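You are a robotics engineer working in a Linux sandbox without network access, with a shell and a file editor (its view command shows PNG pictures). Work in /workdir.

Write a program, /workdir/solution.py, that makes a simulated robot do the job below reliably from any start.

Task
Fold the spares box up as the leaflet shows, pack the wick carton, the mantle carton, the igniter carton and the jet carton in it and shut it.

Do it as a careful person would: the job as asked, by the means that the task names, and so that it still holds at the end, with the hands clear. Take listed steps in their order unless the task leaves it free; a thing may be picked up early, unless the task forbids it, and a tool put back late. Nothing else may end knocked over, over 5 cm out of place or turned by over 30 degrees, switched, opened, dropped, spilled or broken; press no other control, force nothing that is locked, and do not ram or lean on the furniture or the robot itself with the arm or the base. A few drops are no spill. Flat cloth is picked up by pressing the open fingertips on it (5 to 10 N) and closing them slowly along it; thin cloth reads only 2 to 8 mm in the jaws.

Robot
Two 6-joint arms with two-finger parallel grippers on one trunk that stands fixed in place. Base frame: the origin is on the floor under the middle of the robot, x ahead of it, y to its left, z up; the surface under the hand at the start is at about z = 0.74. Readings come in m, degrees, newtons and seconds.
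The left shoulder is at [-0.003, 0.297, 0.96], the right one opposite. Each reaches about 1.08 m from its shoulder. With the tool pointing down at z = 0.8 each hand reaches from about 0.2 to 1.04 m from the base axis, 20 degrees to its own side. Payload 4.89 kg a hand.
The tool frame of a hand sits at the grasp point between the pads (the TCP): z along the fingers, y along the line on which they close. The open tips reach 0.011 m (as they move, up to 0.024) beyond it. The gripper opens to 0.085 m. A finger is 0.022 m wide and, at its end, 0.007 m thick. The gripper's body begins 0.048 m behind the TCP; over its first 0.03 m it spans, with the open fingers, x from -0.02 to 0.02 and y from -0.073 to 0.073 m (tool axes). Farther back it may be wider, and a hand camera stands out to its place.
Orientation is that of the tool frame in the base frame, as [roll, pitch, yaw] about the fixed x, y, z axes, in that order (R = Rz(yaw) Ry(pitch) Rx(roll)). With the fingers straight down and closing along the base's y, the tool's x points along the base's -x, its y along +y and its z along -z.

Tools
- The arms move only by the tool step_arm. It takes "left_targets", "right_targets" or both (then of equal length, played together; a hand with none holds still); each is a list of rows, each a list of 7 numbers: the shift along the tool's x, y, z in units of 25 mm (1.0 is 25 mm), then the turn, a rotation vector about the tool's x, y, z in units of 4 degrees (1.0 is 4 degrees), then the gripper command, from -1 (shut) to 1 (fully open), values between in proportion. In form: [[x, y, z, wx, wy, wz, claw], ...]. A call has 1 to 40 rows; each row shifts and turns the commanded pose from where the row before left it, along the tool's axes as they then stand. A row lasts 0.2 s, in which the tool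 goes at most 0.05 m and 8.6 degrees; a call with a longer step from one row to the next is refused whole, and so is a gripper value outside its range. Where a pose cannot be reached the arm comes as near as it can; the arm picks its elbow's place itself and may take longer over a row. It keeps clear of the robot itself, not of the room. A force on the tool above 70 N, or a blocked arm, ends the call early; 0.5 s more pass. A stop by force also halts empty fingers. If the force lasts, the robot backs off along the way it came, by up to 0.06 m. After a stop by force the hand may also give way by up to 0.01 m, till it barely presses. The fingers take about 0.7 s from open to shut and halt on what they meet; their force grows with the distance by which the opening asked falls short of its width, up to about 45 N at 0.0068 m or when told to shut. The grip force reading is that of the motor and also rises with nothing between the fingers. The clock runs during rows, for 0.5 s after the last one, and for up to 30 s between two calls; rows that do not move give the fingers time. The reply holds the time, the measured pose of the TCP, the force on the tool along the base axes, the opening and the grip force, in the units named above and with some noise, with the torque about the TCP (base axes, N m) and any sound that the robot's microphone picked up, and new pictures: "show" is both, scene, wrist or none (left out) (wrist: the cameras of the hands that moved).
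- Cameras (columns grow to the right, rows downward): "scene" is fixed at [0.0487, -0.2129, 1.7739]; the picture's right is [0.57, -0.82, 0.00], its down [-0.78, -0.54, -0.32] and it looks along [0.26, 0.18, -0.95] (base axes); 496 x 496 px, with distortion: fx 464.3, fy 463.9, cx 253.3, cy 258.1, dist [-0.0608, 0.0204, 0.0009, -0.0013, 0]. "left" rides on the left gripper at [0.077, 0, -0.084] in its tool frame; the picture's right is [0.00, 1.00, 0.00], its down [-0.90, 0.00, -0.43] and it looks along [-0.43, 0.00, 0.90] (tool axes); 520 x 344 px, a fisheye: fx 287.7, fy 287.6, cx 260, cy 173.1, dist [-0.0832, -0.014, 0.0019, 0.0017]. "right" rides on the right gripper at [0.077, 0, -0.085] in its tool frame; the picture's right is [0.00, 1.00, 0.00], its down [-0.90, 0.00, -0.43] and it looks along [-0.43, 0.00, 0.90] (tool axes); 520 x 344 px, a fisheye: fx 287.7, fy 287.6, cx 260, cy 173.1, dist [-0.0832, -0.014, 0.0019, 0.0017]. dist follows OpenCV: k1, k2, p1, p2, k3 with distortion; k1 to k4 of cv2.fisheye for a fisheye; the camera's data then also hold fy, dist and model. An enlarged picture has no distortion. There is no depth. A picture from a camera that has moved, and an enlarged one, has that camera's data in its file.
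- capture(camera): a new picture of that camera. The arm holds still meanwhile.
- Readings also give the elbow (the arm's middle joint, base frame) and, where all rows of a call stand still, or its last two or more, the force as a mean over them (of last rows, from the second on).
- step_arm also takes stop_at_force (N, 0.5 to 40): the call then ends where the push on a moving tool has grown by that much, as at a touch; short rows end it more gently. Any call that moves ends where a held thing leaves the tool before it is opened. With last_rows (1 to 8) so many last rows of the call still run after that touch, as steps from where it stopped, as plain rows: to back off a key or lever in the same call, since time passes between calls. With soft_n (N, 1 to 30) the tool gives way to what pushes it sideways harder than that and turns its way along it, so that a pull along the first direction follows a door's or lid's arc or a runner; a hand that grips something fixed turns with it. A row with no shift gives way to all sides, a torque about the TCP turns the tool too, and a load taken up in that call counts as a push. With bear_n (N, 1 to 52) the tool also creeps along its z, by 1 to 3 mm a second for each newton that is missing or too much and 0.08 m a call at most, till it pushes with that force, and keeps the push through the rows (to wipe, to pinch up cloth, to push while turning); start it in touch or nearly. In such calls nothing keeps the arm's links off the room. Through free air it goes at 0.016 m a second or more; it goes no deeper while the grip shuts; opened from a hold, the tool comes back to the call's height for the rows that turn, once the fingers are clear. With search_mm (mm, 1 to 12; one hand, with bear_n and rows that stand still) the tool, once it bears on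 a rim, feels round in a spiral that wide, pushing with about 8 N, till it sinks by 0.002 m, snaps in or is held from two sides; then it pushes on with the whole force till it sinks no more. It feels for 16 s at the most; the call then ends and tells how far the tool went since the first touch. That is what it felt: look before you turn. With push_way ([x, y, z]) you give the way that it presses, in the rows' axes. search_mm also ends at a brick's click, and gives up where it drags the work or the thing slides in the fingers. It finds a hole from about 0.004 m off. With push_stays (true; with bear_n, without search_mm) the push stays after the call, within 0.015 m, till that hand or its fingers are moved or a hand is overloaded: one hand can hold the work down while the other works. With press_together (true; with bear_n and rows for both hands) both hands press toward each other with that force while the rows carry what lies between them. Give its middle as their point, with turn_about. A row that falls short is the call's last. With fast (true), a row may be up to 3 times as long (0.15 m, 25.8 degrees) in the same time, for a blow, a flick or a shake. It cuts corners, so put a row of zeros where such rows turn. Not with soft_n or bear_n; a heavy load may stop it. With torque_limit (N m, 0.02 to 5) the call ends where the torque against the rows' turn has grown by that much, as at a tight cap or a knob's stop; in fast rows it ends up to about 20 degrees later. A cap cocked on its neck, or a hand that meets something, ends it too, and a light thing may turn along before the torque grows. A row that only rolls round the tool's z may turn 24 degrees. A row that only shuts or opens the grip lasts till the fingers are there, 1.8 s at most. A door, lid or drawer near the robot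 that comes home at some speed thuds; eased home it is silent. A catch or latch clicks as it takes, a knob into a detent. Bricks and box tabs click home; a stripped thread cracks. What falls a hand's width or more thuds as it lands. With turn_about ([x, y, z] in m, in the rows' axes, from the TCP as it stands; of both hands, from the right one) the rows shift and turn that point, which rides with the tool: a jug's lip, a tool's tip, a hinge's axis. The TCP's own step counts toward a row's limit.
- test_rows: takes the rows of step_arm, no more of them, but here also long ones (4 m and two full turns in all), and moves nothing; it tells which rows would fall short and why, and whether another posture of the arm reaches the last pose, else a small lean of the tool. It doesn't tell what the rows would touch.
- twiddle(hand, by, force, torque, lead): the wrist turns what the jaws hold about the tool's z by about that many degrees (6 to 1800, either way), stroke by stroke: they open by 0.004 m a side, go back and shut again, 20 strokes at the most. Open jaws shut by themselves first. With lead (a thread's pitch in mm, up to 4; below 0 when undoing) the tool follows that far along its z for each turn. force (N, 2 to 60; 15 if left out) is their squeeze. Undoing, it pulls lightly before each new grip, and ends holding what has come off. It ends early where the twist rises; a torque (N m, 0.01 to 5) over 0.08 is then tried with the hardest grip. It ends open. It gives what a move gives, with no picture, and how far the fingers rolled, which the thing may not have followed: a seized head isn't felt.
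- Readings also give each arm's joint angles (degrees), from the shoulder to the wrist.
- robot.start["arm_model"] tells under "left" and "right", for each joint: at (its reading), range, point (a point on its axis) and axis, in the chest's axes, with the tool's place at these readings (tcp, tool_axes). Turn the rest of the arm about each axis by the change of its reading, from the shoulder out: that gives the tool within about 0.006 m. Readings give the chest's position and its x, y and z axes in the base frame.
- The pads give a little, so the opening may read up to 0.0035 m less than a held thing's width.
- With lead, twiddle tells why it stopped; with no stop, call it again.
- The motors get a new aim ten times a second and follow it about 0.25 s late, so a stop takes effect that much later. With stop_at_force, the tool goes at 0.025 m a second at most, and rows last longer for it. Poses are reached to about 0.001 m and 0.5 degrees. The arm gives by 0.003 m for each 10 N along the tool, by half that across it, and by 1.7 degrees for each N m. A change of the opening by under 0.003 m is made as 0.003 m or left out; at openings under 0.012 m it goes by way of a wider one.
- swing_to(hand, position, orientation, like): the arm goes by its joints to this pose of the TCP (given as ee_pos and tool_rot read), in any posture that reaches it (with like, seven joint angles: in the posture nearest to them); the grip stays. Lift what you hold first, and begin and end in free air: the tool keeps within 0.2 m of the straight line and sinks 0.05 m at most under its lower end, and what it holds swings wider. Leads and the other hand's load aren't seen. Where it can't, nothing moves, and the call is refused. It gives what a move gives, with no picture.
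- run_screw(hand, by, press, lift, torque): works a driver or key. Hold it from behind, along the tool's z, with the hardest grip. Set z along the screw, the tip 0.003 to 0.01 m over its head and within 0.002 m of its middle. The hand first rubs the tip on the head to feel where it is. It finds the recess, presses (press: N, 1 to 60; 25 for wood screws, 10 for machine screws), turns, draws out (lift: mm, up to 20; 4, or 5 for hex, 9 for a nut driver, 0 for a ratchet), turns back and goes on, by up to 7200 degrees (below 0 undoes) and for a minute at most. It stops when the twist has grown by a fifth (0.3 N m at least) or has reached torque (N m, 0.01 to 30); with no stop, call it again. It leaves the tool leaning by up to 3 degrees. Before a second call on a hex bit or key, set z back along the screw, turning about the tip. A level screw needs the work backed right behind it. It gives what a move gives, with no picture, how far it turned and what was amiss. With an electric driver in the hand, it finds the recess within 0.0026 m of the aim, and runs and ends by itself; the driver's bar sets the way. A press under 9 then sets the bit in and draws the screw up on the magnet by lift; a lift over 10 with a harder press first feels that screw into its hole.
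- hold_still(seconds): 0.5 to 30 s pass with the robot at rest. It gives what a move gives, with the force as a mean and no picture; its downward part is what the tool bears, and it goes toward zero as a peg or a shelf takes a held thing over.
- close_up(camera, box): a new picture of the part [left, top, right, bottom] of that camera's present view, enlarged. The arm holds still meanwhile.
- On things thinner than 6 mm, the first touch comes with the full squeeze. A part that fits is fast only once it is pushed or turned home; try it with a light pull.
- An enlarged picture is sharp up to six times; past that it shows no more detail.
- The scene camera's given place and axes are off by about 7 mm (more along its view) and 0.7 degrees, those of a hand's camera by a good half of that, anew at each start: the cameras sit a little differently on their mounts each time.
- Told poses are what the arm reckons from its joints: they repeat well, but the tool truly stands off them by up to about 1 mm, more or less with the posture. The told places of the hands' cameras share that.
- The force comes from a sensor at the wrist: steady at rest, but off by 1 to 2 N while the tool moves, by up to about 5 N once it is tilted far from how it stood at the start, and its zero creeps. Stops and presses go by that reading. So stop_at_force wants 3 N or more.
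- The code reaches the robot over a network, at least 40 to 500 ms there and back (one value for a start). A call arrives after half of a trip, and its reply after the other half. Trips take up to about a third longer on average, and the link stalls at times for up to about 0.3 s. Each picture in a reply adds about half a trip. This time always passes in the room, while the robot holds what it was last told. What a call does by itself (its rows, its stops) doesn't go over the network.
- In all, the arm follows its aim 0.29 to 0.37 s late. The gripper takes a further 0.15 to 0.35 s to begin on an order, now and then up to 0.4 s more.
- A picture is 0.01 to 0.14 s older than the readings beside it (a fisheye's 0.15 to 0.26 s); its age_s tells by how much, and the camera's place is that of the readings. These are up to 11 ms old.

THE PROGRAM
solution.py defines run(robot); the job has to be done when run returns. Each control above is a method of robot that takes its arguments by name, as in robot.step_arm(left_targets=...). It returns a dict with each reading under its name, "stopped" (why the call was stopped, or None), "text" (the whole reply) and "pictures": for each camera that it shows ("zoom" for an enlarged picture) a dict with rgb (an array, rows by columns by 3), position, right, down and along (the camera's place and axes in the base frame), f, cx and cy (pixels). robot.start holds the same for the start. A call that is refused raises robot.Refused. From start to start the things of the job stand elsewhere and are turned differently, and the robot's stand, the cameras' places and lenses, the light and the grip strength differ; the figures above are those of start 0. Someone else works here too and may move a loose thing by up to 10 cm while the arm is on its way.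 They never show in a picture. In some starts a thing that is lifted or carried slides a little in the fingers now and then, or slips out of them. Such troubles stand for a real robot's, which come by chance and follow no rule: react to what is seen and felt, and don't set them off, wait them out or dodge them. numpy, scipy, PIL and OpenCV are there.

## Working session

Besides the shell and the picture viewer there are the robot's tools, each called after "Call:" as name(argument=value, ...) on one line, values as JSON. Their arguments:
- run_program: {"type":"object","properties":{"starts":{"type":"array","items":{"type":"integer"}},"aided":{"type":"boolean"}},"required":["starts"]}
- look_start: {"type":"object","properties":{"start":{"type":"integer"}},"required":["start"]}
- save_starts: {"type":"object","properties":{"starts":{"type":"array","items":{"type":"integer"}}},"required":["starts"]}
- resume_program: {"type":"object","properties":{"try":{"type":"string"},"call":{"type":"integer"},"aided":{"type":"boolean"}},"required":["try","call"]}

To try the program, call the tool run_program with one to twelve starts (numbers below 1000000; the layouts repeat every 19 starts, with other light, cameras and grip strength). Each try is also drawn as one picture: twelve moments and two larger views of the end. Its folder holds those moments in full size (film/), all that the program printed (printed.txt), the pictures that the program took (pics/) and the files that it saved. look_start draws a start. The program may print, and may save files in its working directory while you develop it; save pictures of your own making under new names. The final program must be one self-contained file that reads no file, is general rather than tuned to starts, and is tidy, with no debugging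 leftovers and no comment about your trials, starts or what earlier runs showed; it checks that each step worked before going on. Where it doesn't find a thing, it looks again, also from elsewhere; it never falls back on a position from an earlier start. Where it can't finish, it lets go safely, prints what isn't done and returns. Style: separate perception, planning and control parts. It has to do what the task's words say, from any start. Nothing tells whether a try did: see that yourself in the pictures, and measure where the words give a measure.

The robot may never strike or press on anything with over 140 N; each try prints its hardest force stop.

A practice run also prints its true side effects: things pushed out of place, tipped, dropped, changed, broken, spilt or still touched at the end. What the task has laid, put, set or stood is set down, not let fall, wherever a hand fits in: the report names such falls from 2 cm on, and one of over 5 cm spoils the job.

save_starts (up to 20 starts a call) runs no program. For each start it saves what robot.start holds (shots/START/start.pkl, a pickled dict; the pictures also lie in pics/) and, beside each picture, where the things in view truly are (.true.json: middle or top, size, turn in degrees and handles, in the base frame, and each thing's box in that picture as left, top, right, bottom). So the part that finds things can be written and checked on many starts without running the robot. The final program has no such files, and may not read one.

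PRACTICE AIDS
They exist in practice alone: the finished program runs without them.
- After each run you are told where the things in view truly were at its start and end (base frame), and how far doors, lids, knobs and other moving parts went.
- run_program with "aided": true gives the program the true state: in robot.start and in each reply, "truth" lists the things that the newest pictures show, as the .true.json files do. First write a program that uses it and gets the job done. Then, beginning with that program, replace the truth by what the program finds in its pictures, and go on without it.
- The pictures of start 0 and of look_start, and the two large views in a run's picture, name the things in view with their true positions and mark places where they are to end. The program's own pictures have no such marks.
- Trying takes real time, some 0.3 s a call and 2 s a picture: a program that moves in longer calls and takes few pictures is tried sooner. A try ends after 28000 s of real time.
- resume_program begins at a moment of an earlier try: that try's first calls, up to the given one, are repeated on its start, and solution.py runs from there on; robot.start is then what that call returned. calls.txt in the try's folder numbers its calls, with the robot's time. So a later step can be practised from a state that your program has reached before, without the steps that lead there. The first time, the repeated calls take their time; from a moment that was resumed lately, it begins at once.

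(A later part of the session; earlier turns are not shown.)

```bash
cd /workdir; cat src/a_geometry.py
```

```text
"""Folds the spares box as its leaflet shows, packs the four cartons in it and shuts it.

The file has five parts: geometry, perception, planning, control and the job itself.
Lengths are in metres, angles in degrees and forces in newtons.
"""
import heapq
import itertools
import re
from dataclasses import dataclass, field, replace
from typing import NamedTuple

import cv2
import numpy as np
from scipy.optimize import least_squares
from scipy.spatial.transform import Rotation


class Trouble(Exception):
    """A step did not go as planned."""


# ======================================================================================
# Geometry: frames, the hands, the arms and the box
# ======================================================================================

TABLE = 0.74
HANDS = ("left", "right")
OTHER = {"left": "right", "right": "left"}
X, Y, Z = np.eye(3)
FULL_GAP = 0.085
PAD_HALF_WIDTH = 0.011
PAD_HALF_DEPTH = 0.0057


def vec(*values):
    return np.array(values, float)


def sin(angle):
    return np.sin(np.radians(angle))


def cos(angle):
    return np.cos(np.radians(angle))


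def heading(angle):
    return vec(cos(angle), sin(angle), 0)


def turn(axis, angle):
    return Rotation.from_rotvec(np.radians(angle) * axis / np.linalg.norm(axis)).as_matrix()


def wrap(angle, period=360):
    return (angle + period / 2) % period - period / 2


def aim(azimuth, lean_way=0, lean=0):
    """Fingers down with the camera toward `azimuth`, the wrist leaning toward `lean_way`."""
    return turn(heading(lean_way + 90), lean) @ turn(Z, azimuth) @ np.diag([1., -1., -1.])


def tip_length(gap):
    """How far the fingertips reach beyond the TCP at this opening."""
    return np.interp(gap, [0, .015, .03, .045, .06, .085], [.0228, .0229, .0222, .0205, .0175, .0102])


class Pose(NamedTuple):
    """A hand's TCP, its axes and its opening."""
    p: np.ndarray
    R: np.ndarray
    gap: float

    def shifted(self, by):
        return self._replace(p=self.p + by)

    def opened(self, gap):
        return self._replace(gap=gap)


def tip_at(point, R, gap=0., x=0., y=0.):
    """The pose that puts the point (x, y) of the fingertips' end plane at `point`."""
    return Pose(point - R @ vec(x, y, tip_length(gap)), R, gap)


def stack(poses):
    return Pose(*(np.array(part) for part in zip(*poses)))


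class Place(NamedTuple):
    """Where a thing lies on the table."""
    x: float
    y: float
    yaw: float

    @property
    def origin(self):
        return vec(self.x, self.y, TABLE)

    @property
    def axes(self):
        return turn(Z, self.yaw)

    def point(self, local):
        return local @ self.axes.T + self.origin

    def local(self, point):
        return (point - self.origin) @ self.axes

    def pose(self, local):
        return Pose(self.point(local.p), self.axes @ local.R, local.gap)

    def shifted(self, local):
        return Place(*self.point(local)[:2], self.yaw)


def beads(start, end, radius, count):
    """Spheres (x, y, z, radius) strung along a segment; the ends may be batches of points."""
    start, end = np.broadcast_arrays(start, end)
    t = np.linspace(0, 1, count)[:, None]
    centres = start[..., None, :] * (1 - t) + end[..., None, :] * t
    return np.concatenate([centres, np.full(centres.shape[:-1] + (1,), radius)], -1)


def hand_spheres(gap):
    """Spheres around a hand, in its tool frame."""
    half, tip, spread = gap / 2, tip_length(gap), gap / FULL_GAP
    parts = []
    for s in (1, -1):
        parts += [beads(vec(0, s * (half + .006), tip - .011), vec(0, s * (half + .006), tip - .04), .012, 3),
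                  beads(vec(0, s * (half + .024), tip - .053),
                        vec(0, s * (.057 + .012 * spread), -.068 - .024 * spread), .013, 4),
                  beads(vec(0, s * (.6 * half + .01), -.05), vec(0, s * .024, -.085), .022, 2)]
    parts += [beads(vec(0, 0, -.11), vec(0, 0, -.23), .042, 4),
              beads(vec(-.044, 0, -.1), vec(-.044, 0, -.115), .022, 2),
              beads(vec(.081, -.01, -.103), vec(.081, .01, -.103), .024, 2)]
    return np.concatenate(parts)


class Arm:
    """The posture and bulk of one arm for a batch of poses."""

    def __init__(self, hand, pose):
        side = 1 if hand == "left" else -1
        base = vec(.06, side * .42, .96)
        tool_z = pose.R[..., 2]
        wrist3 = pose.p - .242 * tool_z
        out = wrist3 - base
        radius = np.hypot(out[..., 0], out[..., 1])
        plane = np.arctan2(out[..., 1], out[..., 0]) + side * np.arcsin(.134 / np.maximum(radius, .135))
        ahead = np.stack([np.cos(plane), np.sin(plane), 0 * plane], -1)
        across = np.cross(Z, ahead)
        axis5 = np.cross(tool_z, across)
        sine5 = np.linalg.norm(axis5, axis=-1)
        axis5 = axis5 / np.maximum(sine5, 1e-9)[..., None]
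        inward = -side * across
        wrist2 = wrist3 - .1 * axis5
        wrist1 = wrist2 - .127 * inward
        far, high = np.sum((wrist1 - base) * ahead, -1), wrist1[..., 2] - base[2]
        span = np.hypot(far, high)
        bend = np.arccos(np.clip((span ** 2 - .425 ** 2 - .392 ** 2) / (2 * .425 * .392), -1, 1))
        rise = np.arctan2(high, far) + np.arctan2(.392 * np.sin(bend), .425 + .392 * np.cos(bend))
        elbow = base + .425 * (np.cos(rise)[..., None] * ahead + np.sin(rise)[..., None] * Z)
        self.plane = np.degrees(plane)
        self.roll = np.degrees(np.arctan2(-np.sum(pose.R[..., 1] * axis5, -1), -np.sum(pose.R[..., 0] * axis5, -1)))
        self.joint_room = np.minimum.reduce([span - .125, .80 - span, far - .1, (sine5 - .35) * .2,
                                             (172 - np.abs(self.roll)) * .002])
        column = base + 0 * inward
        self.root = np.concatenate([beads(column - .14 * Z, column + .02 * Z, .062, 4),
                                    beads(column + .04 * inward, column + .158 * inward, .06, 3),
                                    beads(column + .138 * inward, elbow + .138 * inward, .052, 11)[..., 1:, :]], -2)
        self.forearm = np.concatenate([beads(elbow + .15 * inward, elbow + .15 * inward, .083, 1),
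                                       beads(elbow + .08 * inward, elbow + .027 * inward, .056, 2),
                                       beads(elbow + .007 * inward, wrist1, .04, 11)], -2)
        self.wrist = np.concatenate([beads(wrist1 - .02 * inward, wrist2, .042, 4),
                                     beads(wrist2 - .01 * axis5, wrist3 + .01 * axis5, .042, 4)], -2)
        gaps, which = np.unique(np.round(pose.gap, 3), return_inverse=True)
        local = np.array([hand_spheres(gap) for gap in gaps])[which.reshape(np.shape(pose.gap))]
        centres = local[..., :3] @ np.swapaxes(pose.R, -1, -2) + pose.p[..., None, :]
        self.hand = np.concatenate([centres, np.broadcast_to(local[..., 3:], centres.shape[:-1] + (1,))], -1)
        self.links = np.concatenate([self.root, self.forearm, self.wrist], -2)
        self.spheres = np.concatenate([self.links, self.hand], -2)


def gap_between(a, b):
    """The least distance between two sets of spheres, batch by batch."""
    squares = (np.sum(a[..., :3] ** 2, -1)[..., :, None] + np.sum(b[..., :3] ** 2, -1)[..., None, :]
               - 2 * a[..., :3] @ np.swapaxes(b[..., :3], -1, -2))
    return (np.sqrt(np.maximum(squares, 0)) - a[..., :, None, 3] - b[..., None, :, 3]).min((-1, -2))


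CARD = 0.003


class Panel(NamedTuple):
    """A panel of the flat blank. The blank's frame: origin under the bottom's middle, y toward the lid."""
    parent: str
    hinge: np.ndarray       # the middle of its crease
    way: float              # the heading from the crease to the free edge
    length: float           # from the crease to the free edge
    outline: np.ndarray


def blank_panels():
    def panel(parent, hinge, way, length, outline, mirror=1):
        scale = vec(mirror, 1) / 1000
        return Panel(parent, vec(*(hinge * scale), CARD / 2), way, length / 1000, np.array(outline) * scale)

    def both_halves(half):
        return half + [(-x, y) for x, y in reversed(half)]

    panels = {
        "bottom": panel("", (0, 0), 0, 0, both_halves([(91.5, -96.7), (91.5, 96.5)])),
        "front wall": panel("bottom", (0, -96.7), 270, 40.6, both_halves([(93, -137.3), (93, -96.7)])),
        "wall top": panel("front wall", (0, -137.3), 270, 6.8, both_halves([(88.5, -144.1), (88.5, -137.3)])),
        "inner wall": panel("wall top", (0, -144.1), 270, 39.4, both_halves(
            [(34, -183.5), (34, -187), (68, -187), (68, -183.5), (86.5, -183.5), (88.5, -144.1)])),
        "back wall": panel("bottom", (0, 96.5), 90, 40.6, both_halves([(93, 96.5), (93, 137.1)])),
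        "lid": panel("back wall", (0, 137.1), 90, 182.7, both_halves([(88, 137.1), (88, 319.8)])),
        "flap": panel("lid", (0, 319.8), 90, 32, both_halves([(82, 319.8), (71, 352)])),
    }
    for name, s in (("left", -1), ("right", 1)):
        side, way = f"{name} side", 90 - 90 * s
        panels[side] = panel("bottom", (91.5, 0), way, 41, [(91.5, -93.2), (132.5, -93.2), (132.5, 93.2), (91.5, 93.2)], s)
        panels[f"{name} front ear"] = panel(side, (113, -93.2), 270, 53.8, [
            (95, -147), (121, -147), (131, -128), (131, -93.2), (95, -93.2)], s)
        panels[f"{name} back ear"] = panel(side, (113, 93.2), 90, 47.8, [
            (95, 93.2), (131, 93.2), (131, 120), (121, 141), (95, 141)], s)
        panels[f"{name} wing"] = panel("lid", (86.5, 228), way, 33.5, [
            (88, 143), (95, 145), (103, 151), (112, 164), (120, 180), (120, 301), (88, 313)], s)
    return panels


PANELS = blank_panels()
SIDES = ("left side", "right side")
FRONT_EARS = ("left front ear", "right front ear")
BACK_EARS = ("left back ear", "right back ear")
WINGS = ("left wing", "right wing")
BACK_HINGE = PANELS["back wall"].hinge
WALL_HEIGHT = 0.0436

CARTON_HEIGHT = 0.017
CARTONS = {"igniter": (.058, .032), "wick": (.100, .026), "mantle": (.056, .044), "jet": (.044, .036)}
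BOARD_SIZE = (.14, .30)
BOARD_HEIGHT = 0.011
LEAFLET_WIDTH, LEAFLET_DEPTH, LEAFLET_HEIGHT, LEAFLET_LEAN = .42, .2, .265, 26


def crease_turn(panel, angle):
    return turn(heading(panel.way - 90), angle)


@dataclass
class Box:
    """The blank's place and how far each crease is bent. `rocked`: it lies on its lid, the tray raised."""
    place: Place
    angles: dict = field(default_factory=lambda: dict.fromkeys(PANELS, 0.))
    rocked: bool = False

    def bent(self, angles):
        return replace(self, angles={**self.angles, **angles})

    def frames(self):
        """For each panel the turn and shift that take it from the flat blank to where it is in the box's frame."""
        R = turn(X, -self.angles["back wall"] * self.rocked)
        frames = {"bottom": (R, BACK_HINGE - R @ BACK_HINGE)}
        for name, panel in PANELS.items():
            if panel.parent:
                R0, t0 = frames[panel.parent]
                R = crease_turn(panel, self.angles[name])
                frames[name] = R0 @ R, R0 @ (panel.hinge - R @ panel.hinge) + t0
        return frames

    def spheres(self):
        """Small spheres along the outlines and across the panels, in the box's frame."""
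        parts = []
        for name, (R, t) in self.frames().items():
            corners = np.c_[PANELS[name].outline, np.full(len(PANELS[name].outline), CARD / 2)] @ R.T + t
            ends = np.roll(corners, 1, 0)
            if name in ("bottom", "lid"):
                corners, ends = np.r_[corners, corners[:2]], np.r_[ends, corners[2:]]
            parts += [beads(a, b, CARD / 2, int(np.linalg.norm(b - a) / .025) + 2)[1:] for a, b in zip(corners, ends)]
        return np.concatenate(parts)


@dataclass
class Block:
    """Something on the table to keep clear of: a cuboid whose -y face may lean back."""
    place: Place
    size: tuple
    height: float
    lean: float = 0.

    def gap_to(self, spheres):
        x, y, z = np.moveaxis(self.place.local(spheres[..., :3]), -1, 0)
        half_x, half_y = self.size[0] / 2, self.size[1] / 2
        front = z * sin(self.lean) - (y + half_y) * cos(self.lean)
        beyond = np.stack([np.abs(x) - half_x, np.maximum(front, y - half_y), z - self.height])
        return (np.linalg.norm(np.maximum(beyond, 0), axis=0) + np.minimum(beyond.max(0), 0) - spheres[..., 3]).min(-1)


@dataclass
class Scene:
    """What is known of the table."""
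    box: Box = None
    leaflet: Block = None
    board: Block = None
    cartons: dict = field(default_factory=dict)     # the Block of each carton that is not packed
    table_edge: float = None                        # the x of the table's near edge

    def blocks(self):
        return [block for block in (self.leaflet, self.board, *self.cartons.values()) if block]
```

```bash
cd /workdir; cat src/c_planning.py
```

```text
from a_geometry import *  # DEV


# ======================================================================================
# Planning, 1: the hands' paths for each step, in the box's frame
# ======================================================================================

PEAKS = {**dict.fromkeys(SIDES, 168), **dict.fromkeys(WINGS, 100), "flap": 178}


class Lever:
    """An open hand that levers a flat panel up by its free edge and bends it over.

    The sides of the fingertips push on the edge and carry it up by friction. The first finger lifts it a
    little; the second then takes over with its tip lower down, so that the edge lies on its flat side.
    """
    LEAD = 0.004

    def __init__(self, name, along, azimuth, gap, first_lift, push, length=None):
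        panel = PANELS[name]
        self.out = heading(panel.way)
        self.hinge = panel.hinge * vec(1, 1, 0) + along * np.abs(heading(panel.way + 90))
        self.length = length or panel.length
        self.R, self.gap, self.first_lift, self.push = aim(azimuth), gap, first_lift, push
        self.face = -np.sign(self.R[:, 0] @ self.out) * PAD_HALF_WIDTH

    def toe(self, finger, radius, height, lead, tilt):
        """Finger -1 (first) or 1 at `radius` from the crease; finger 1 is `lead` ahead and `tilt` lower."""
        half, across = self.gap / 2 + PAD_HALF_DEPTH, self.R[:, 1]
        R = (turn(np.cross(Z, across), np.degrees(tilt / 2 / half))
             @ turn(np.cross(self.out, across), np.degrees(lead / 2 / half)) @ self.R)
        point = self.hinge + radius * self.out + finger * half * across + height * Z
        return tip_at(point, R, self.gap, self.face, finger * half)

    def beside(self, radius, height):
        return self.toe(-1, radius, height, -self.LEAD, 0)

    def lift(self, radius, floor, until=48):
        """From pushing the edge with the tips at `radius` and `floor` to where friction is no longer needed."""
        tilt, short = self.first_lift + .001, self.length - radius

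        def reach(height):
            return np.sqrt(self.length ** 2 - height ** 2) - short

        poses = [self.toe(-1, reach(h), h + floor, -self.LEAD, h) for h in np.linspace(0, tilt, 7)[1:]]
        poses += [self.toe(-1, reach(tilt), tilt + floor, lead, tilt) for lead in (-self.LEAD / 2, 0)]
        poses += [self.toe(1, reach(tilt) - .001, floor, lead, tilt) for lead in (self.LEAD / 2, self.LEAD, self.LEAD)]
        for arc in np.arange(self.first_lift + .0015, self.length * np.radians(until), .0015) / self.length:
            poses.append(self.toe(1, self.length * np.cos(arc) - short - .001,
                                  self.length * np.sin(arc) - self.first_lift + floor, self.LEAD, tilt))
        return poses

    def bend(self, angle, radius=None, height=0.):
        """Both fingertips on the panel's outer face, the panel at `angle`, its crease at `height`."""
        radius = radius or self.length - .01
        point = (self.hinge + (radius * cos(angle) + CARD / 2 * sin(angle)) * self.out
                 + (height + CARD / 2 + radius * sin(angle) - CARD / 2 * cos(angle)) * Z)
        return tip_at(point, self.R, self.gap, self.face)

    def above(self):
        return self.beside(self.length + .008, .08)

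    def key_poses(self, peak):
        start = self.length + .008
        return [self.above(), self.beside(start, 0), self.toe(1, .8 * self.length, .01, self.LEAD, self.first_lift),
                self.bend(peak), self.bend(60).shifted(.06 * Z)]


class Sweep:
    """Shut fingers that sweep an ear round the end of its raised side."""
    START, PEAK = -75, 142

    def __init__(self, name, azimuth):
        self.sx, self.sy = np.sign(PANELS[name].hinge[:2])
        self.R = aim(azimuth)

    def at(self, angle, height=.015):
        along = vec(-self.sx * sin(angle), self.sy * cos(angle), 0)
        normal = vec(self.sx * cos(angle), self.sy * sin(angle), 0)
        x, y, _ = np.abs(normal @ self.R)
        bulk = max(PAD_HALF_WIDTH * x + PAD_HALF_DEPTH * y, .0075 * x + .013 * y)
        pivot = vec(self.sx * .094, self.sy * .0932, height)
        return tip_at(pivot + .032 * along + (CARD / 2 + bulk) * normal, self.R)

    def above(self):
        return self.at(self.START, .08)

    def key_poses(self):
        return [self.above()] + [self.at(angle) for angle in (self.START, 0, 70, self.PEAK)] + [self.at(70, .08)]


class RollOver(Lever):
    """A lever that goes on to roll the front wall over its ears and to pinch the inner wall home."""
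    OUTER_FACE = PANELS["front wall"].hinge[1] - CARD / 2

    def __init__(self, azimuth):
        super().__init__("front wall", 0, 270, .03, .014, 9, length=.0868)
        self.across = aim(azimuth)

    def upright(self):
        return [tip_at(self.hinge + (CARD / 2 + self.length * cos(a)) * self.out + (self.length * sin(a) - .014) * Z,
                       self.R, self.gap, self.face) for a in (62, 72, 82, 90)]

    def top_over(self):
        return [self.bend(90 + angle, .031, .0406) for angle in (10, 20, 30, 40, 50, 60, 74, 88)]

    def straddle(self, height, gap, middle):
        """The fingers on both sides of the front wall, their middle that far inside its outer face."""
        return tip_at(vec(0, self.OUTER_FACE + middle, height), self.across, gap)

    def inner_down(self):
        return [self.straddle(height, .033, .0127) for height in (.043, .036, .028, .02, .011)]

    def on_top(self, height):
        return self.straddle(height, 0, .0062)

    def key_poses(self):
        start = self.length + .008
        return [self.above(), self.beside(start, 0), self.upright()[-1], self.top_over()[-1],
                self.inner_down()[0], self.inner_down()[-1], self.on_top(.09)]


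def pressing(x, y, R):
    """Shut fingers that lean out of the way and press the card down at (x, y) with their lowest edge."""
    low = -np.sign(np.round(R[2], 2))
    return tip_at(vec(x, y, CARD), R, 0, low[0] * PAD_HALF_WIDTH, low[1] * PAD_HALF_DEPTH)


def about_back_hinge(angle, y, z):
    return BACK_HINGE + turn(X, angle) @ vec(0, y, z)


class Rock:
    """With the lid held flat, the tray is swung up about the back wall's crease, and later let down again."""
    PEAK = 91
    lid_press = pressing(0, .27, aim(270, 90, 45))
    lid_holds = (pressing(-.03, .17, aim(180, 300, 30)), pressing(-.008, .169, aim(270, 270, 15)),
                 pressing(-.055, .175, aim(135, 210, 20)))

    @staticmethod
    def swing(angle, squeeze=.003):
        return tip_at(about_back_hinge(-angle, -.1947 + squeeze, .012), aim(270), .04, -PAD_HALF_WIDTH)

    @staticmethod
    def on_lid(angle, clear=0.):
        return tip_at(about_back_hinge(angle, .17, CARD / 2 + clear), aim(270, 90, 30), x=-PAD_HALF_WIDTH)

    @staticmethod
    def on_bottom(angle):
        return tip_at(about_back_hinge(-angle, -.12, CARD / 2), aim(270), x=PAD_HALF_WIDTH)


class Shut:
    """The left hand carries the lid over by its far corner; then both hands squeeze the wings in.

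    Angles are those of the lid against the table: 0 open flat, 180 shut.
    """
    GAP, LEAN = .072, 30
    RIDGE, ENTERED = 127, 147
    WIDE, TIGHT = .112, .083
    corner = aim(90, 0, LEAN)
    front_pinch = aim(180, 180, 15)

    @staticmethod
    def lid_point(angle, radius, depth):
        return about_back_hinge(min(angle, 90), .0406, 0) + turn(X, angle) @ vec(0, radius, depth)

    @classmethod
    def pinch(cls, x=-.03, y=-.093, z=.027, gap=.03):
        return tip_at(vec(x, y, z), cls.front_pinch, gap)

    @classmethod
    def behind(cls, angle, radius):
        """The left hand's inner fingertip on the lid's outer face."""
        point = cls.lid_point(angle, radius, -CARD / 2) + (cls.WIDE - cls.GAP * cos(cls.LEAN)) * X
        return tip_at(point, cls.corner, cls.GAP, -PAD_HALF_WIDTH, -cls.GAP / 2)

    @classmethod
    def far_wing(cls, angle, x):
        return tip_at(cls.lid_point(angle, .158, .025) + x * X + cls.creep(angle), cls.corner, cls.GAP, 0, cls.GAP / 2)

    @classmethod
    def near_wing(cls, angle, x):
        return tip_at(cls.lid_point(angle, .15, .027) - x * X + cls.creep(angle), aim(180, 180, 6), 0, -PAD_HALF_WIDTH)

    @classmethod
    def creep(cls, angle):
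        return -.003 * (angle - cls.RIDGE) / (cls.ENTERED - cls.RIDGE) * Y

    @classmethod
    def carry(cls, start):
        return ([cls.behind(angle, .1842).shifted(-.015 * Z) for angle in np.linspace(start, 90, 16)]
                + [cls.behind(angle, .169) for angle in np.linspace(90, 124, 10)])

    @classmethod
    def let_go(cls):
        return [cls.pinch(-.036, -.093, .05, .02), cls.pinch(-.06, -.16, .07, .02), cls.pinch(-.14, -.16, .2, .02)]


SPOTS = {"igniter": (0, .056), "wick": (.005, .01), "mantle": (.033, -.042), "jet": (-.03, -.043)}


def carton_grasp(name, azimuth, height, gap, at=(0, 0)):
    """Fingers across a carton that lies along x; the hand's height is that at which they will hold it."""
    return tip_at(vec(*at, height), aim(azimuth), CARTONS[name][1]).opened(gap)


def side_pinch(side, azimuth, height, gap):
    return tip_at(vec(PANELS[side].hinge[0], 0, height), aim(azimuth), gap)


# ======================================================================================
# Planning, 2: the ways to do each step, and where the box has to lie for them
# ======================================================================================

class Way(NamedTuple):
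    """One way to do a step: who works along which path, where the other hand presses, and poses to check."""
    hand: str
    path: object
    hold: Pose
    moments: list       # dicts of hand: stacked poses; a hand that is left out is parked


def held_way(hand, path, poses, hold):
    return Way(hand, path, hold, [{hand: stack(poses), OTHER[hand]: stack([hold])},
                                  {OTHER[hand]: stack([hold, hold.shifted(.08 * Z)])}])


def bottom_holds(hand, distance, lean):
    s = 1 if hand == "left" else -1
    return [pressing(0, s * distance, aim(way + 180, way, lean)) for way in 180 - 90 * s + vec(0, -35, 35)]


def side_ways(name):
    for hand, along, distance in (("right", .01, .05), ("left", .01, .03)):
        for azimuth in (180, 0):
            lever = Lever(name, along, azimuth, .04, .006, 12.5)
            for hold in bottom_holds(OTHER[hand], distance, 45):
                yield held_way(hand, lever, lever.key_poses(160), hold)


def ear_ways(name):
    hand, distance, lean = ("right", .05, 45) if name in FRONT_EARS else ("left", .01, 35)
    for azimuth in (180, 90, 270):
        sweep = Sweep(name, azimuth)
        for hold in bottom_holds(OTHER[hand], distance, lean):
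            yield held_way(hand, sweep, sweep.key_poses(), hold)


def front_ways():
    for hold in bottom_holds("left", .05, 45):
        roll = RollOver(180)
        yield held_way("right", roll, roll.key_poses(), hold)


def rocked_ways():
    """The tray is swung up, the wings and the flap are creased and the tray is let down, all at one place."""
    swing = [Rock.swing(angle) for angle in (0, 45, Rock.PEAK)] + [Rock.swing(0, -.01).shifted(.08 * Z)]
    for hold, *azimuths in itertools.product(Rock.lid_holds, (180, 0), (180, 0)):
        levers = {name: Lever(name, .012, azimuth, .03, .005, 14) for name, azimuth in zip(WINGS, azimuths)}
        levers["flap"] = Lever("flap", 0, 90, .03, .005, 14)
        left = [Rock.on_lid(0, .08), Rock.on_lid(0), Rock.on_lid(0), Rock.on_lid(0), Rock.on_lid(35), Rock.on_lid(55)]
        right = [hold, hold, Rock.on_bottom(85), Rock.on_bottom(35), Rock.on_bottom(0), Rock.on_bottom(0)]
        moments = [{"left": stack(lever.key_poses(PEAKS[name])), "right": stack([hold])} for name, lever in levers.items()]
        moments += [{"left": stack([Rock.lid_press]), "right": stack(swing + [hold, hold.shifted(.15 * Z)])},
                    {"left": stack(left), "right": stack(right)}]
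        yield Way("left", levers, hold, moments)


def pack_ways(name):
    for hand, azimuth in itertools.product(("right", "left"), (180, 0)):
        poses = [carton_grasp(name, azimuth, height, CARTONS[name][1], SPOTS[name]) for height in (.006, .1)]
        yield Way(hand, azimuth, None, [{hand: stack(poses)}])


def shut_ways():
    carry, ridge = Shut.carry(25), Shut.far_wing(Shut.RIDGE, Shut.WIDE)
    pairs = [(pose, Shut.pinch()) for pose in (carry[0].shifted(vec(0, .03, .1)), carry[0], carry[8], carry[16], ridge)]
    pairs += [(ridge, pose) for pose in Shut.let_go() + [Shut.near_wing(Shut.RIDGE, .14).shifted(.04 * Z)]]
    pairs += [(Shut.far_wing(angle, Shut.TIGHT), Shut.near_wing(angle, Shut.TIGHT)) for angle in (Shut.RIDGE, Shut.ENTERED)]
    pairs += [(Shut.far_wing(Shut.ENTERED, Shut.WIDE), Shut.near_wing(Shut.ENTERED, .15).shifted(.05 * Z))]
    left, right = zip(*pairs)
    yield Way("left", Shut, None, [{"left": stack(left), "right": stack(right)},
                                   {"left": stack([Shut.behind(angle, .168) for angle in (160, 183)])}])


def slide_ways(sides):
    for hand, side, azimuth in itertools.product(("right", "left"), sides, (90, 270)):
        poses = [side_pinch(side, azimuth, height, .03) for height in (.01, .1)]
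        yield Way(hand, (side, azimuth), None, [{hand: stack(poses)}])


WAYS = {**{name: list(side_ways(name)) for name in SIDES},
        **{name: list(ear_ways(name)) for name in FRONT_EARS + BACK_EARS},
        "front wall": list(front_ways()), "lid panels": list(rocked_ways()),
        **{name: list(pack_ways(name)) for name in CARTONS}, "shut": list(shut_ways())}

PARKED = {"left": Pose(vec(.52, .5, 1.06), aim(180), 0.), "right": Pose(vec(.48, -.42, 1.06), aim(180), 0.)}


def own_room(arm, blocks):
    """How far an arm is from its joints' limits, from itself, from the robot's stand and from the blocks."""
    front = np.concatenate([arm.hand, arm.wrist], -2)
    stand = np.hypot(np.maximum(front[..., 0] - .15, 0), np.maximum(front[..., 2] - .7975, 0)) - front[..., 3]
    return np.minimum.reduce([arm.joint_room, stand.min(-1) - .015, gap_between(arm.wrist, arm.root) - .038,
                              gap_between(arm.hand, arm.root) - .027] + [block.gap_to(front) - .006 for block in blocks])


def room_between(a, b):
    return np.minimum.reduce([gap_between(a.links, b.spheres) - .025, gap_between(a.hand, b.links) - .025,
                              gap_between(a.hand, b.hand) * 2])


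def placed(places, poses):
    """Poses given in the box's frame, for each of many places of the box."""
    R = Rotation.from_euler("z", places[:, 2:], degrees=True).as_matrix()
    origins = np.c_[places[:, :2], np.full(len(places), TABLE)]
    p = poses.p @ np.swapaxes(R, 1, 2) + origins[:, None]
    return Pose(p, R[:, None] @ poses.R, np.broadcast_to(poses.gap, p.shape[:2]))


def way_room(way, places, blocks):
    """The least room that a way leaves, for each place (rows of x, y, yaw)."""
    room = np.full(len(places), np.inf)
    for moment in way.moments:
        open_ = np.flatnonzero(room > 0)
        if not len(open_):
            break
        arms = {hand: Arm(hand, placed(places[open_], poses)) for hand, poses in moment.items()}
        rooms = [own_room(arm, blocks).min(1) for arm in arms.values()]
        both = [arms.get(hand) or Arm(hand, PARKED[hand]) for hand in HANDS]
        room[open_] = np.minimum.reduce([room[open_], room_between(*both).min(1), *rooms])
    return room


ENOUGH_ROOM, AMPLE_ROOM = .008, .025


def step_room(step, places, blocks):
    """The room that the best way to do a step leaves, for each place."""
    best = np.full(len(places), -np.inf)
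    for way in WAYS[step]:
        tight = np.flatnonzero(best < AMPLE_ROOM)
        if len(tight):
            best[tight] = np.maximum(best[tight], way_room(way, places[tight], blocks))
    return best


def best_way(ways, places, blocks, held=None):
    """The first way with ample room at all the places, else the roomiest; a hold in use is kept if it will do."""
    rooms = np.array([way_room(way, np.array(places), blocks).min() for way in ways])
    keeps = np.array([held is not None and way.hold is not None and np.allclose(way.hold.R, held.R)
                      and np.allclose(way.hold.p, held.p) for way in ways])
    choice = np.argmax(np.minimum(rooms, AMPLE_ROOM) + keeps * (rooms > ENOUGH_ROOM))
    return ways[choice], rooms[choice]


def spheres_at(places, spheres):
    centres = placed(places, Pose(spheres[:, :3], np.eye(3)[None], 0.)).p
    return np.concatenate([centres, np.broadcast_to(spheres[:, 3:], centres.shape[:2] + (1,))], -1)


def slide_room(scene, places, handles):
    """The room for sliding the box straight to each place by one of its raised sides, and for it to lie there."""
    here, blocks, card = np.array([scene.box.place]), scene.blocks(), scene.box.spheres()

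    def clearance(at):
        return np.min([block.gap_to(spheres_at(at, card)) for block in blocks], 0)

    corners = spheres_at(places, np.array([(x, y, 0, 0) for x in (-.09, .09) for y in (-.095, .32)]))
    room = np.minimum(clearance(places) - .006, corners[..., 0].min(1) - scene.table_edge + .01)
    least = min(clearance(here)[0] - .001, .006)
    for share in (.1, .25, .5, .75):
        open_ = np.flatnonzero(room > 0)
        room[open_[clearance(here + share * (places[open_] - here)) < least]] = -1
    ways = [way for way in slide_ways(handles) if way_room(way, here, blocks)[0] > 0]
    best, open_ = np.full(len(places), -1.), np.flatnonzero(room > 0)
    for way in ways:
        open_ = open_[best[open_] < AMPLE_ROOM]
        best[open_] = np.maximum(best[open_], way_room(way, places[open_], blocks))
    return np.minimum(room, best)


def choose_place(scene, steps, handles):
    """A place near by to which the box can be slid and at which the steps have room; and that room."""
    here, blocks, random = np.array(scene.box.place), scene.blocks(), np.random.default_rng(0)
    places = np.array(list(itertools.product(np.arange(.29, .63, .03), np.arange(0, .43, .035), range(-60, 31, 10))))
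    kept, kept_room = np.empty((0, 3)), np.empty(0)
    for spread in (1, .5, .25, 0):
        room = slide_room(scene, places, handles)
        places, room = places[room > 0], room[room > 0]
        for step in steps:
            open_ = np.flatnonzero(room > -.02)
            room[open_] = np.minimum(room[open_], step_room(step, places[open_], blocks))
        kept, kept_room = np.r_[kept, places], np.r_[kept_room, room]
        if not len(kept):
            raise Trouble("the box cannot be slid anywhere")
        way_off = np.linalg.norm((kept - here) * vec(1, 1, .003), axis=1)
        order = np.argsort(.03 * way_off - np.minimum(kept_room, AMPLE_ROOM))[:6]
        kept, kept_room = kept[order], kept_room[order]
        places = np.repeat(kept, 20, 0) + random.normal(size=(20 * len(kept), 3)) * vec(.02, .02, 7) * spread
    return Place(*kept[0]), kept_room[0]


# ======================================================================================
# Planning, 3: moves through free air
# ======================================================================================

def to_coordinates(hand, pose):
    """A pose as place, lean and azimuth, the azimuth counted the way the last joint can turn."""
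    axis = np.cross(-Z, pose.R[:, 2])
    lean = axis / max(np.linalg.norm(axis), 1e-9) * np.arccos(np.clip(-pose.R[2, 2], -1, 1))
    upright = Rotation.from_rotvec(-lean).as_matrix() @ pose.R
    arm = Arm(hand, pose)
    rough = arm.plane + 180 + arm.roll
    return vec(*pose.p, *np.degrees(lean[:2]), rough + wrap(np.degrees(np.arctan2(upright[1, 0], upright[0, 0])) - rough))


def from_coordinates(rows, gap):
    lean = Rotation.from_rotvec(np.radians(np.c_[rows[:, 3:5], np.zeros(len(rows))]))
    R = (lean * Rotation.from_euler("z", rows[:, 5:], degrees=True)).as_matrix() @ np.diag([1., -1., -1.])
    return Pose(rows[:, :3], R, np.full(len(rows), gap))


def air_room(scene, hand, poses, other):
    """The room around a hand that moves freely, with the other hand at the pose `other`."""
    arm = Arm(hand, poses)
    front = np.concatenate([arm.hand, arm.wrist], -2)
    rooms = [own_room(arm, scene.blocks()), room_between(arm, Arm(OTHER[hand], other)),
             (front[..., 2] - front[..., 3]).min(-1) - TABLE - .03]
    if scene.box:
        rooms.append(gap_between(front, spheres_at(np.array([scene.box.place]), scene.box.spheres())[0]) - .025)
    return np.minimum.reduce(rooms)


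def free_path(scene, hand, start, goal, other):
    """Poses that take a hand from start to goal clear of everything: the shortest way through a random roadmap."""
    ends = np.array([to_coordinates(hand, pose) for pose in (start, goal)])
    gap, weights, random = max(start.gap, goal.gap), vec(1, 1, 1, .002, .002, .001), np.random.default_rng(0)

    def room(rows):
        return air_room(scene, hand, from_coordinates(rows, gap), other)

    def between(a, b):
        count = int(np.max(np.abs(b - a) / vec(.025, .025, .025, 5, 5, 7))) + 1
        return a + (b - a) * np.arange(1, count + 1)[:, None] / count

    least = min(ENOUGH_ROOM, room(ends).min() - .001)
    if room(between(*ends)).min() > least:
        route = ends
    else:
        nodes = ends[0] + (ends[1] - ends[0]) * random.choice([0, .5, 1], (400, 1))
        nodes[:, :3] += random.normal(size=(400, 3)) * random.choice([.04, .1, .2], (400, 1))
        nodes[::2, 3:5] = 0
        nodes[::4, 5] = 180
        nodes = np.r_[ends, nodes[(room(nodes) > ENOUGH_ROOM) & (nodes[:, 2] < 1.25)][:80]]
        costs = np.linalg.norm((nodes[:, None] - nodes) * weights, axis=-1) + .05
        queue, reached, route = [(0., 0., (0,))], set(), None
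        while queue and route is None:
            _, cost, chain = heapq.heappop(queue)
            last = chain[-1]
            if last in reached or (last and room(between(nodes[chain[-2]], nodes[last])).min() <= least):
                continue
            reached.add(last)
            if last == 1:
                route = nodes[list(chain)]
            for node in set(range(len(nodes))) - reached:
                heapq.heappush(queue, (cost + costs[last, node] + costs[node, 1], cost + costs[last, node], chain + (node,)))
        if route is None:
            raise Trouble(f"no free way for the {hand} hand")
    poses = from_coordinates(np.concatenate([between(a, b) for a, b in zip(route, route[1:])]), goal.gap)
    return [Pose(*parts) for parts in zip(*poses)]


CAMERA_MOUNT = vec(.077, 0, -.084)
CAMERA_AXES = np.array([[0, 1, 0], [-.903, 0, -.43], [-.43, 0, .903]])
SIGHT_LINE = vec(-sin(15), 0, cos(15))


def viewpoint(target, azimuth, distance, tilt=15, gap=FULL_GAP):
    """A pose from which the hand's camera sees `target` clear of the fingers, looking down at `tilt`."""
    R = aim(azimuth, azimuth, tilt - 15)
    return Pose(target - R @ (distance * SIGHT_LINE + CAMERA_MOUNT), R, gap)


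def hidden_by(spheres, eye, points):
    """Which of the points lie behind one of the spheres, seen from `eye`."""
    rays = points - eye
    lengths = np.linalg.norm(rays, axis=-1, keepdims=True)
    centres = spheres[:, :3] - eye
    along = np.clip(rays / lengths @ centres.T, 0, lengths)
    squares = np.sum(centres ** 2, -1) - 2 * along * (rays / lengths @ centres.T) + along ** 2
    return (squares < spheres[:, 3] ** 2).any(-1)


def ranked_viewpoints(scene, hand, other, points, yaw, distance=.33):
    """Free poses from which a hand's camera sees the points, those that see the most first."""
    middle, blockers = (points.min(0) + points.max(0)) / 2, Arm(OTHER[hand], other).spheres
    poses = [viewpoint(middle + shift * heading(yaw + 90), yaw + azimuth, distance + more, tilt)
             for more in (0, .07) for tilt in (8, 25) for azimuth in (180, 215, 145, 270, 90) for shift in (0, -.08, .08)]
    scores = []
    for pose in poses:
        eye = pose.p + pose.R @ CAMERA_MOUNT
        x, y, z = CAMERA_AXES @ ((points - eye) @ pose.R).T
        seen = (np.abs(x) < z) & (y > -.6 * z) & (y < .22 * z) & ~hidden_by(blockers, eye, points)
        scores.append(seen.mean())
    scores = np.array(scores) - np.linspace(0, .15, len(poses))
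    free = air_room(scene, hand, stack(poses), other) > ENOUGH_ROOM
    return [poses[i] for i in np.argsort(-scores) if free[i]]
```

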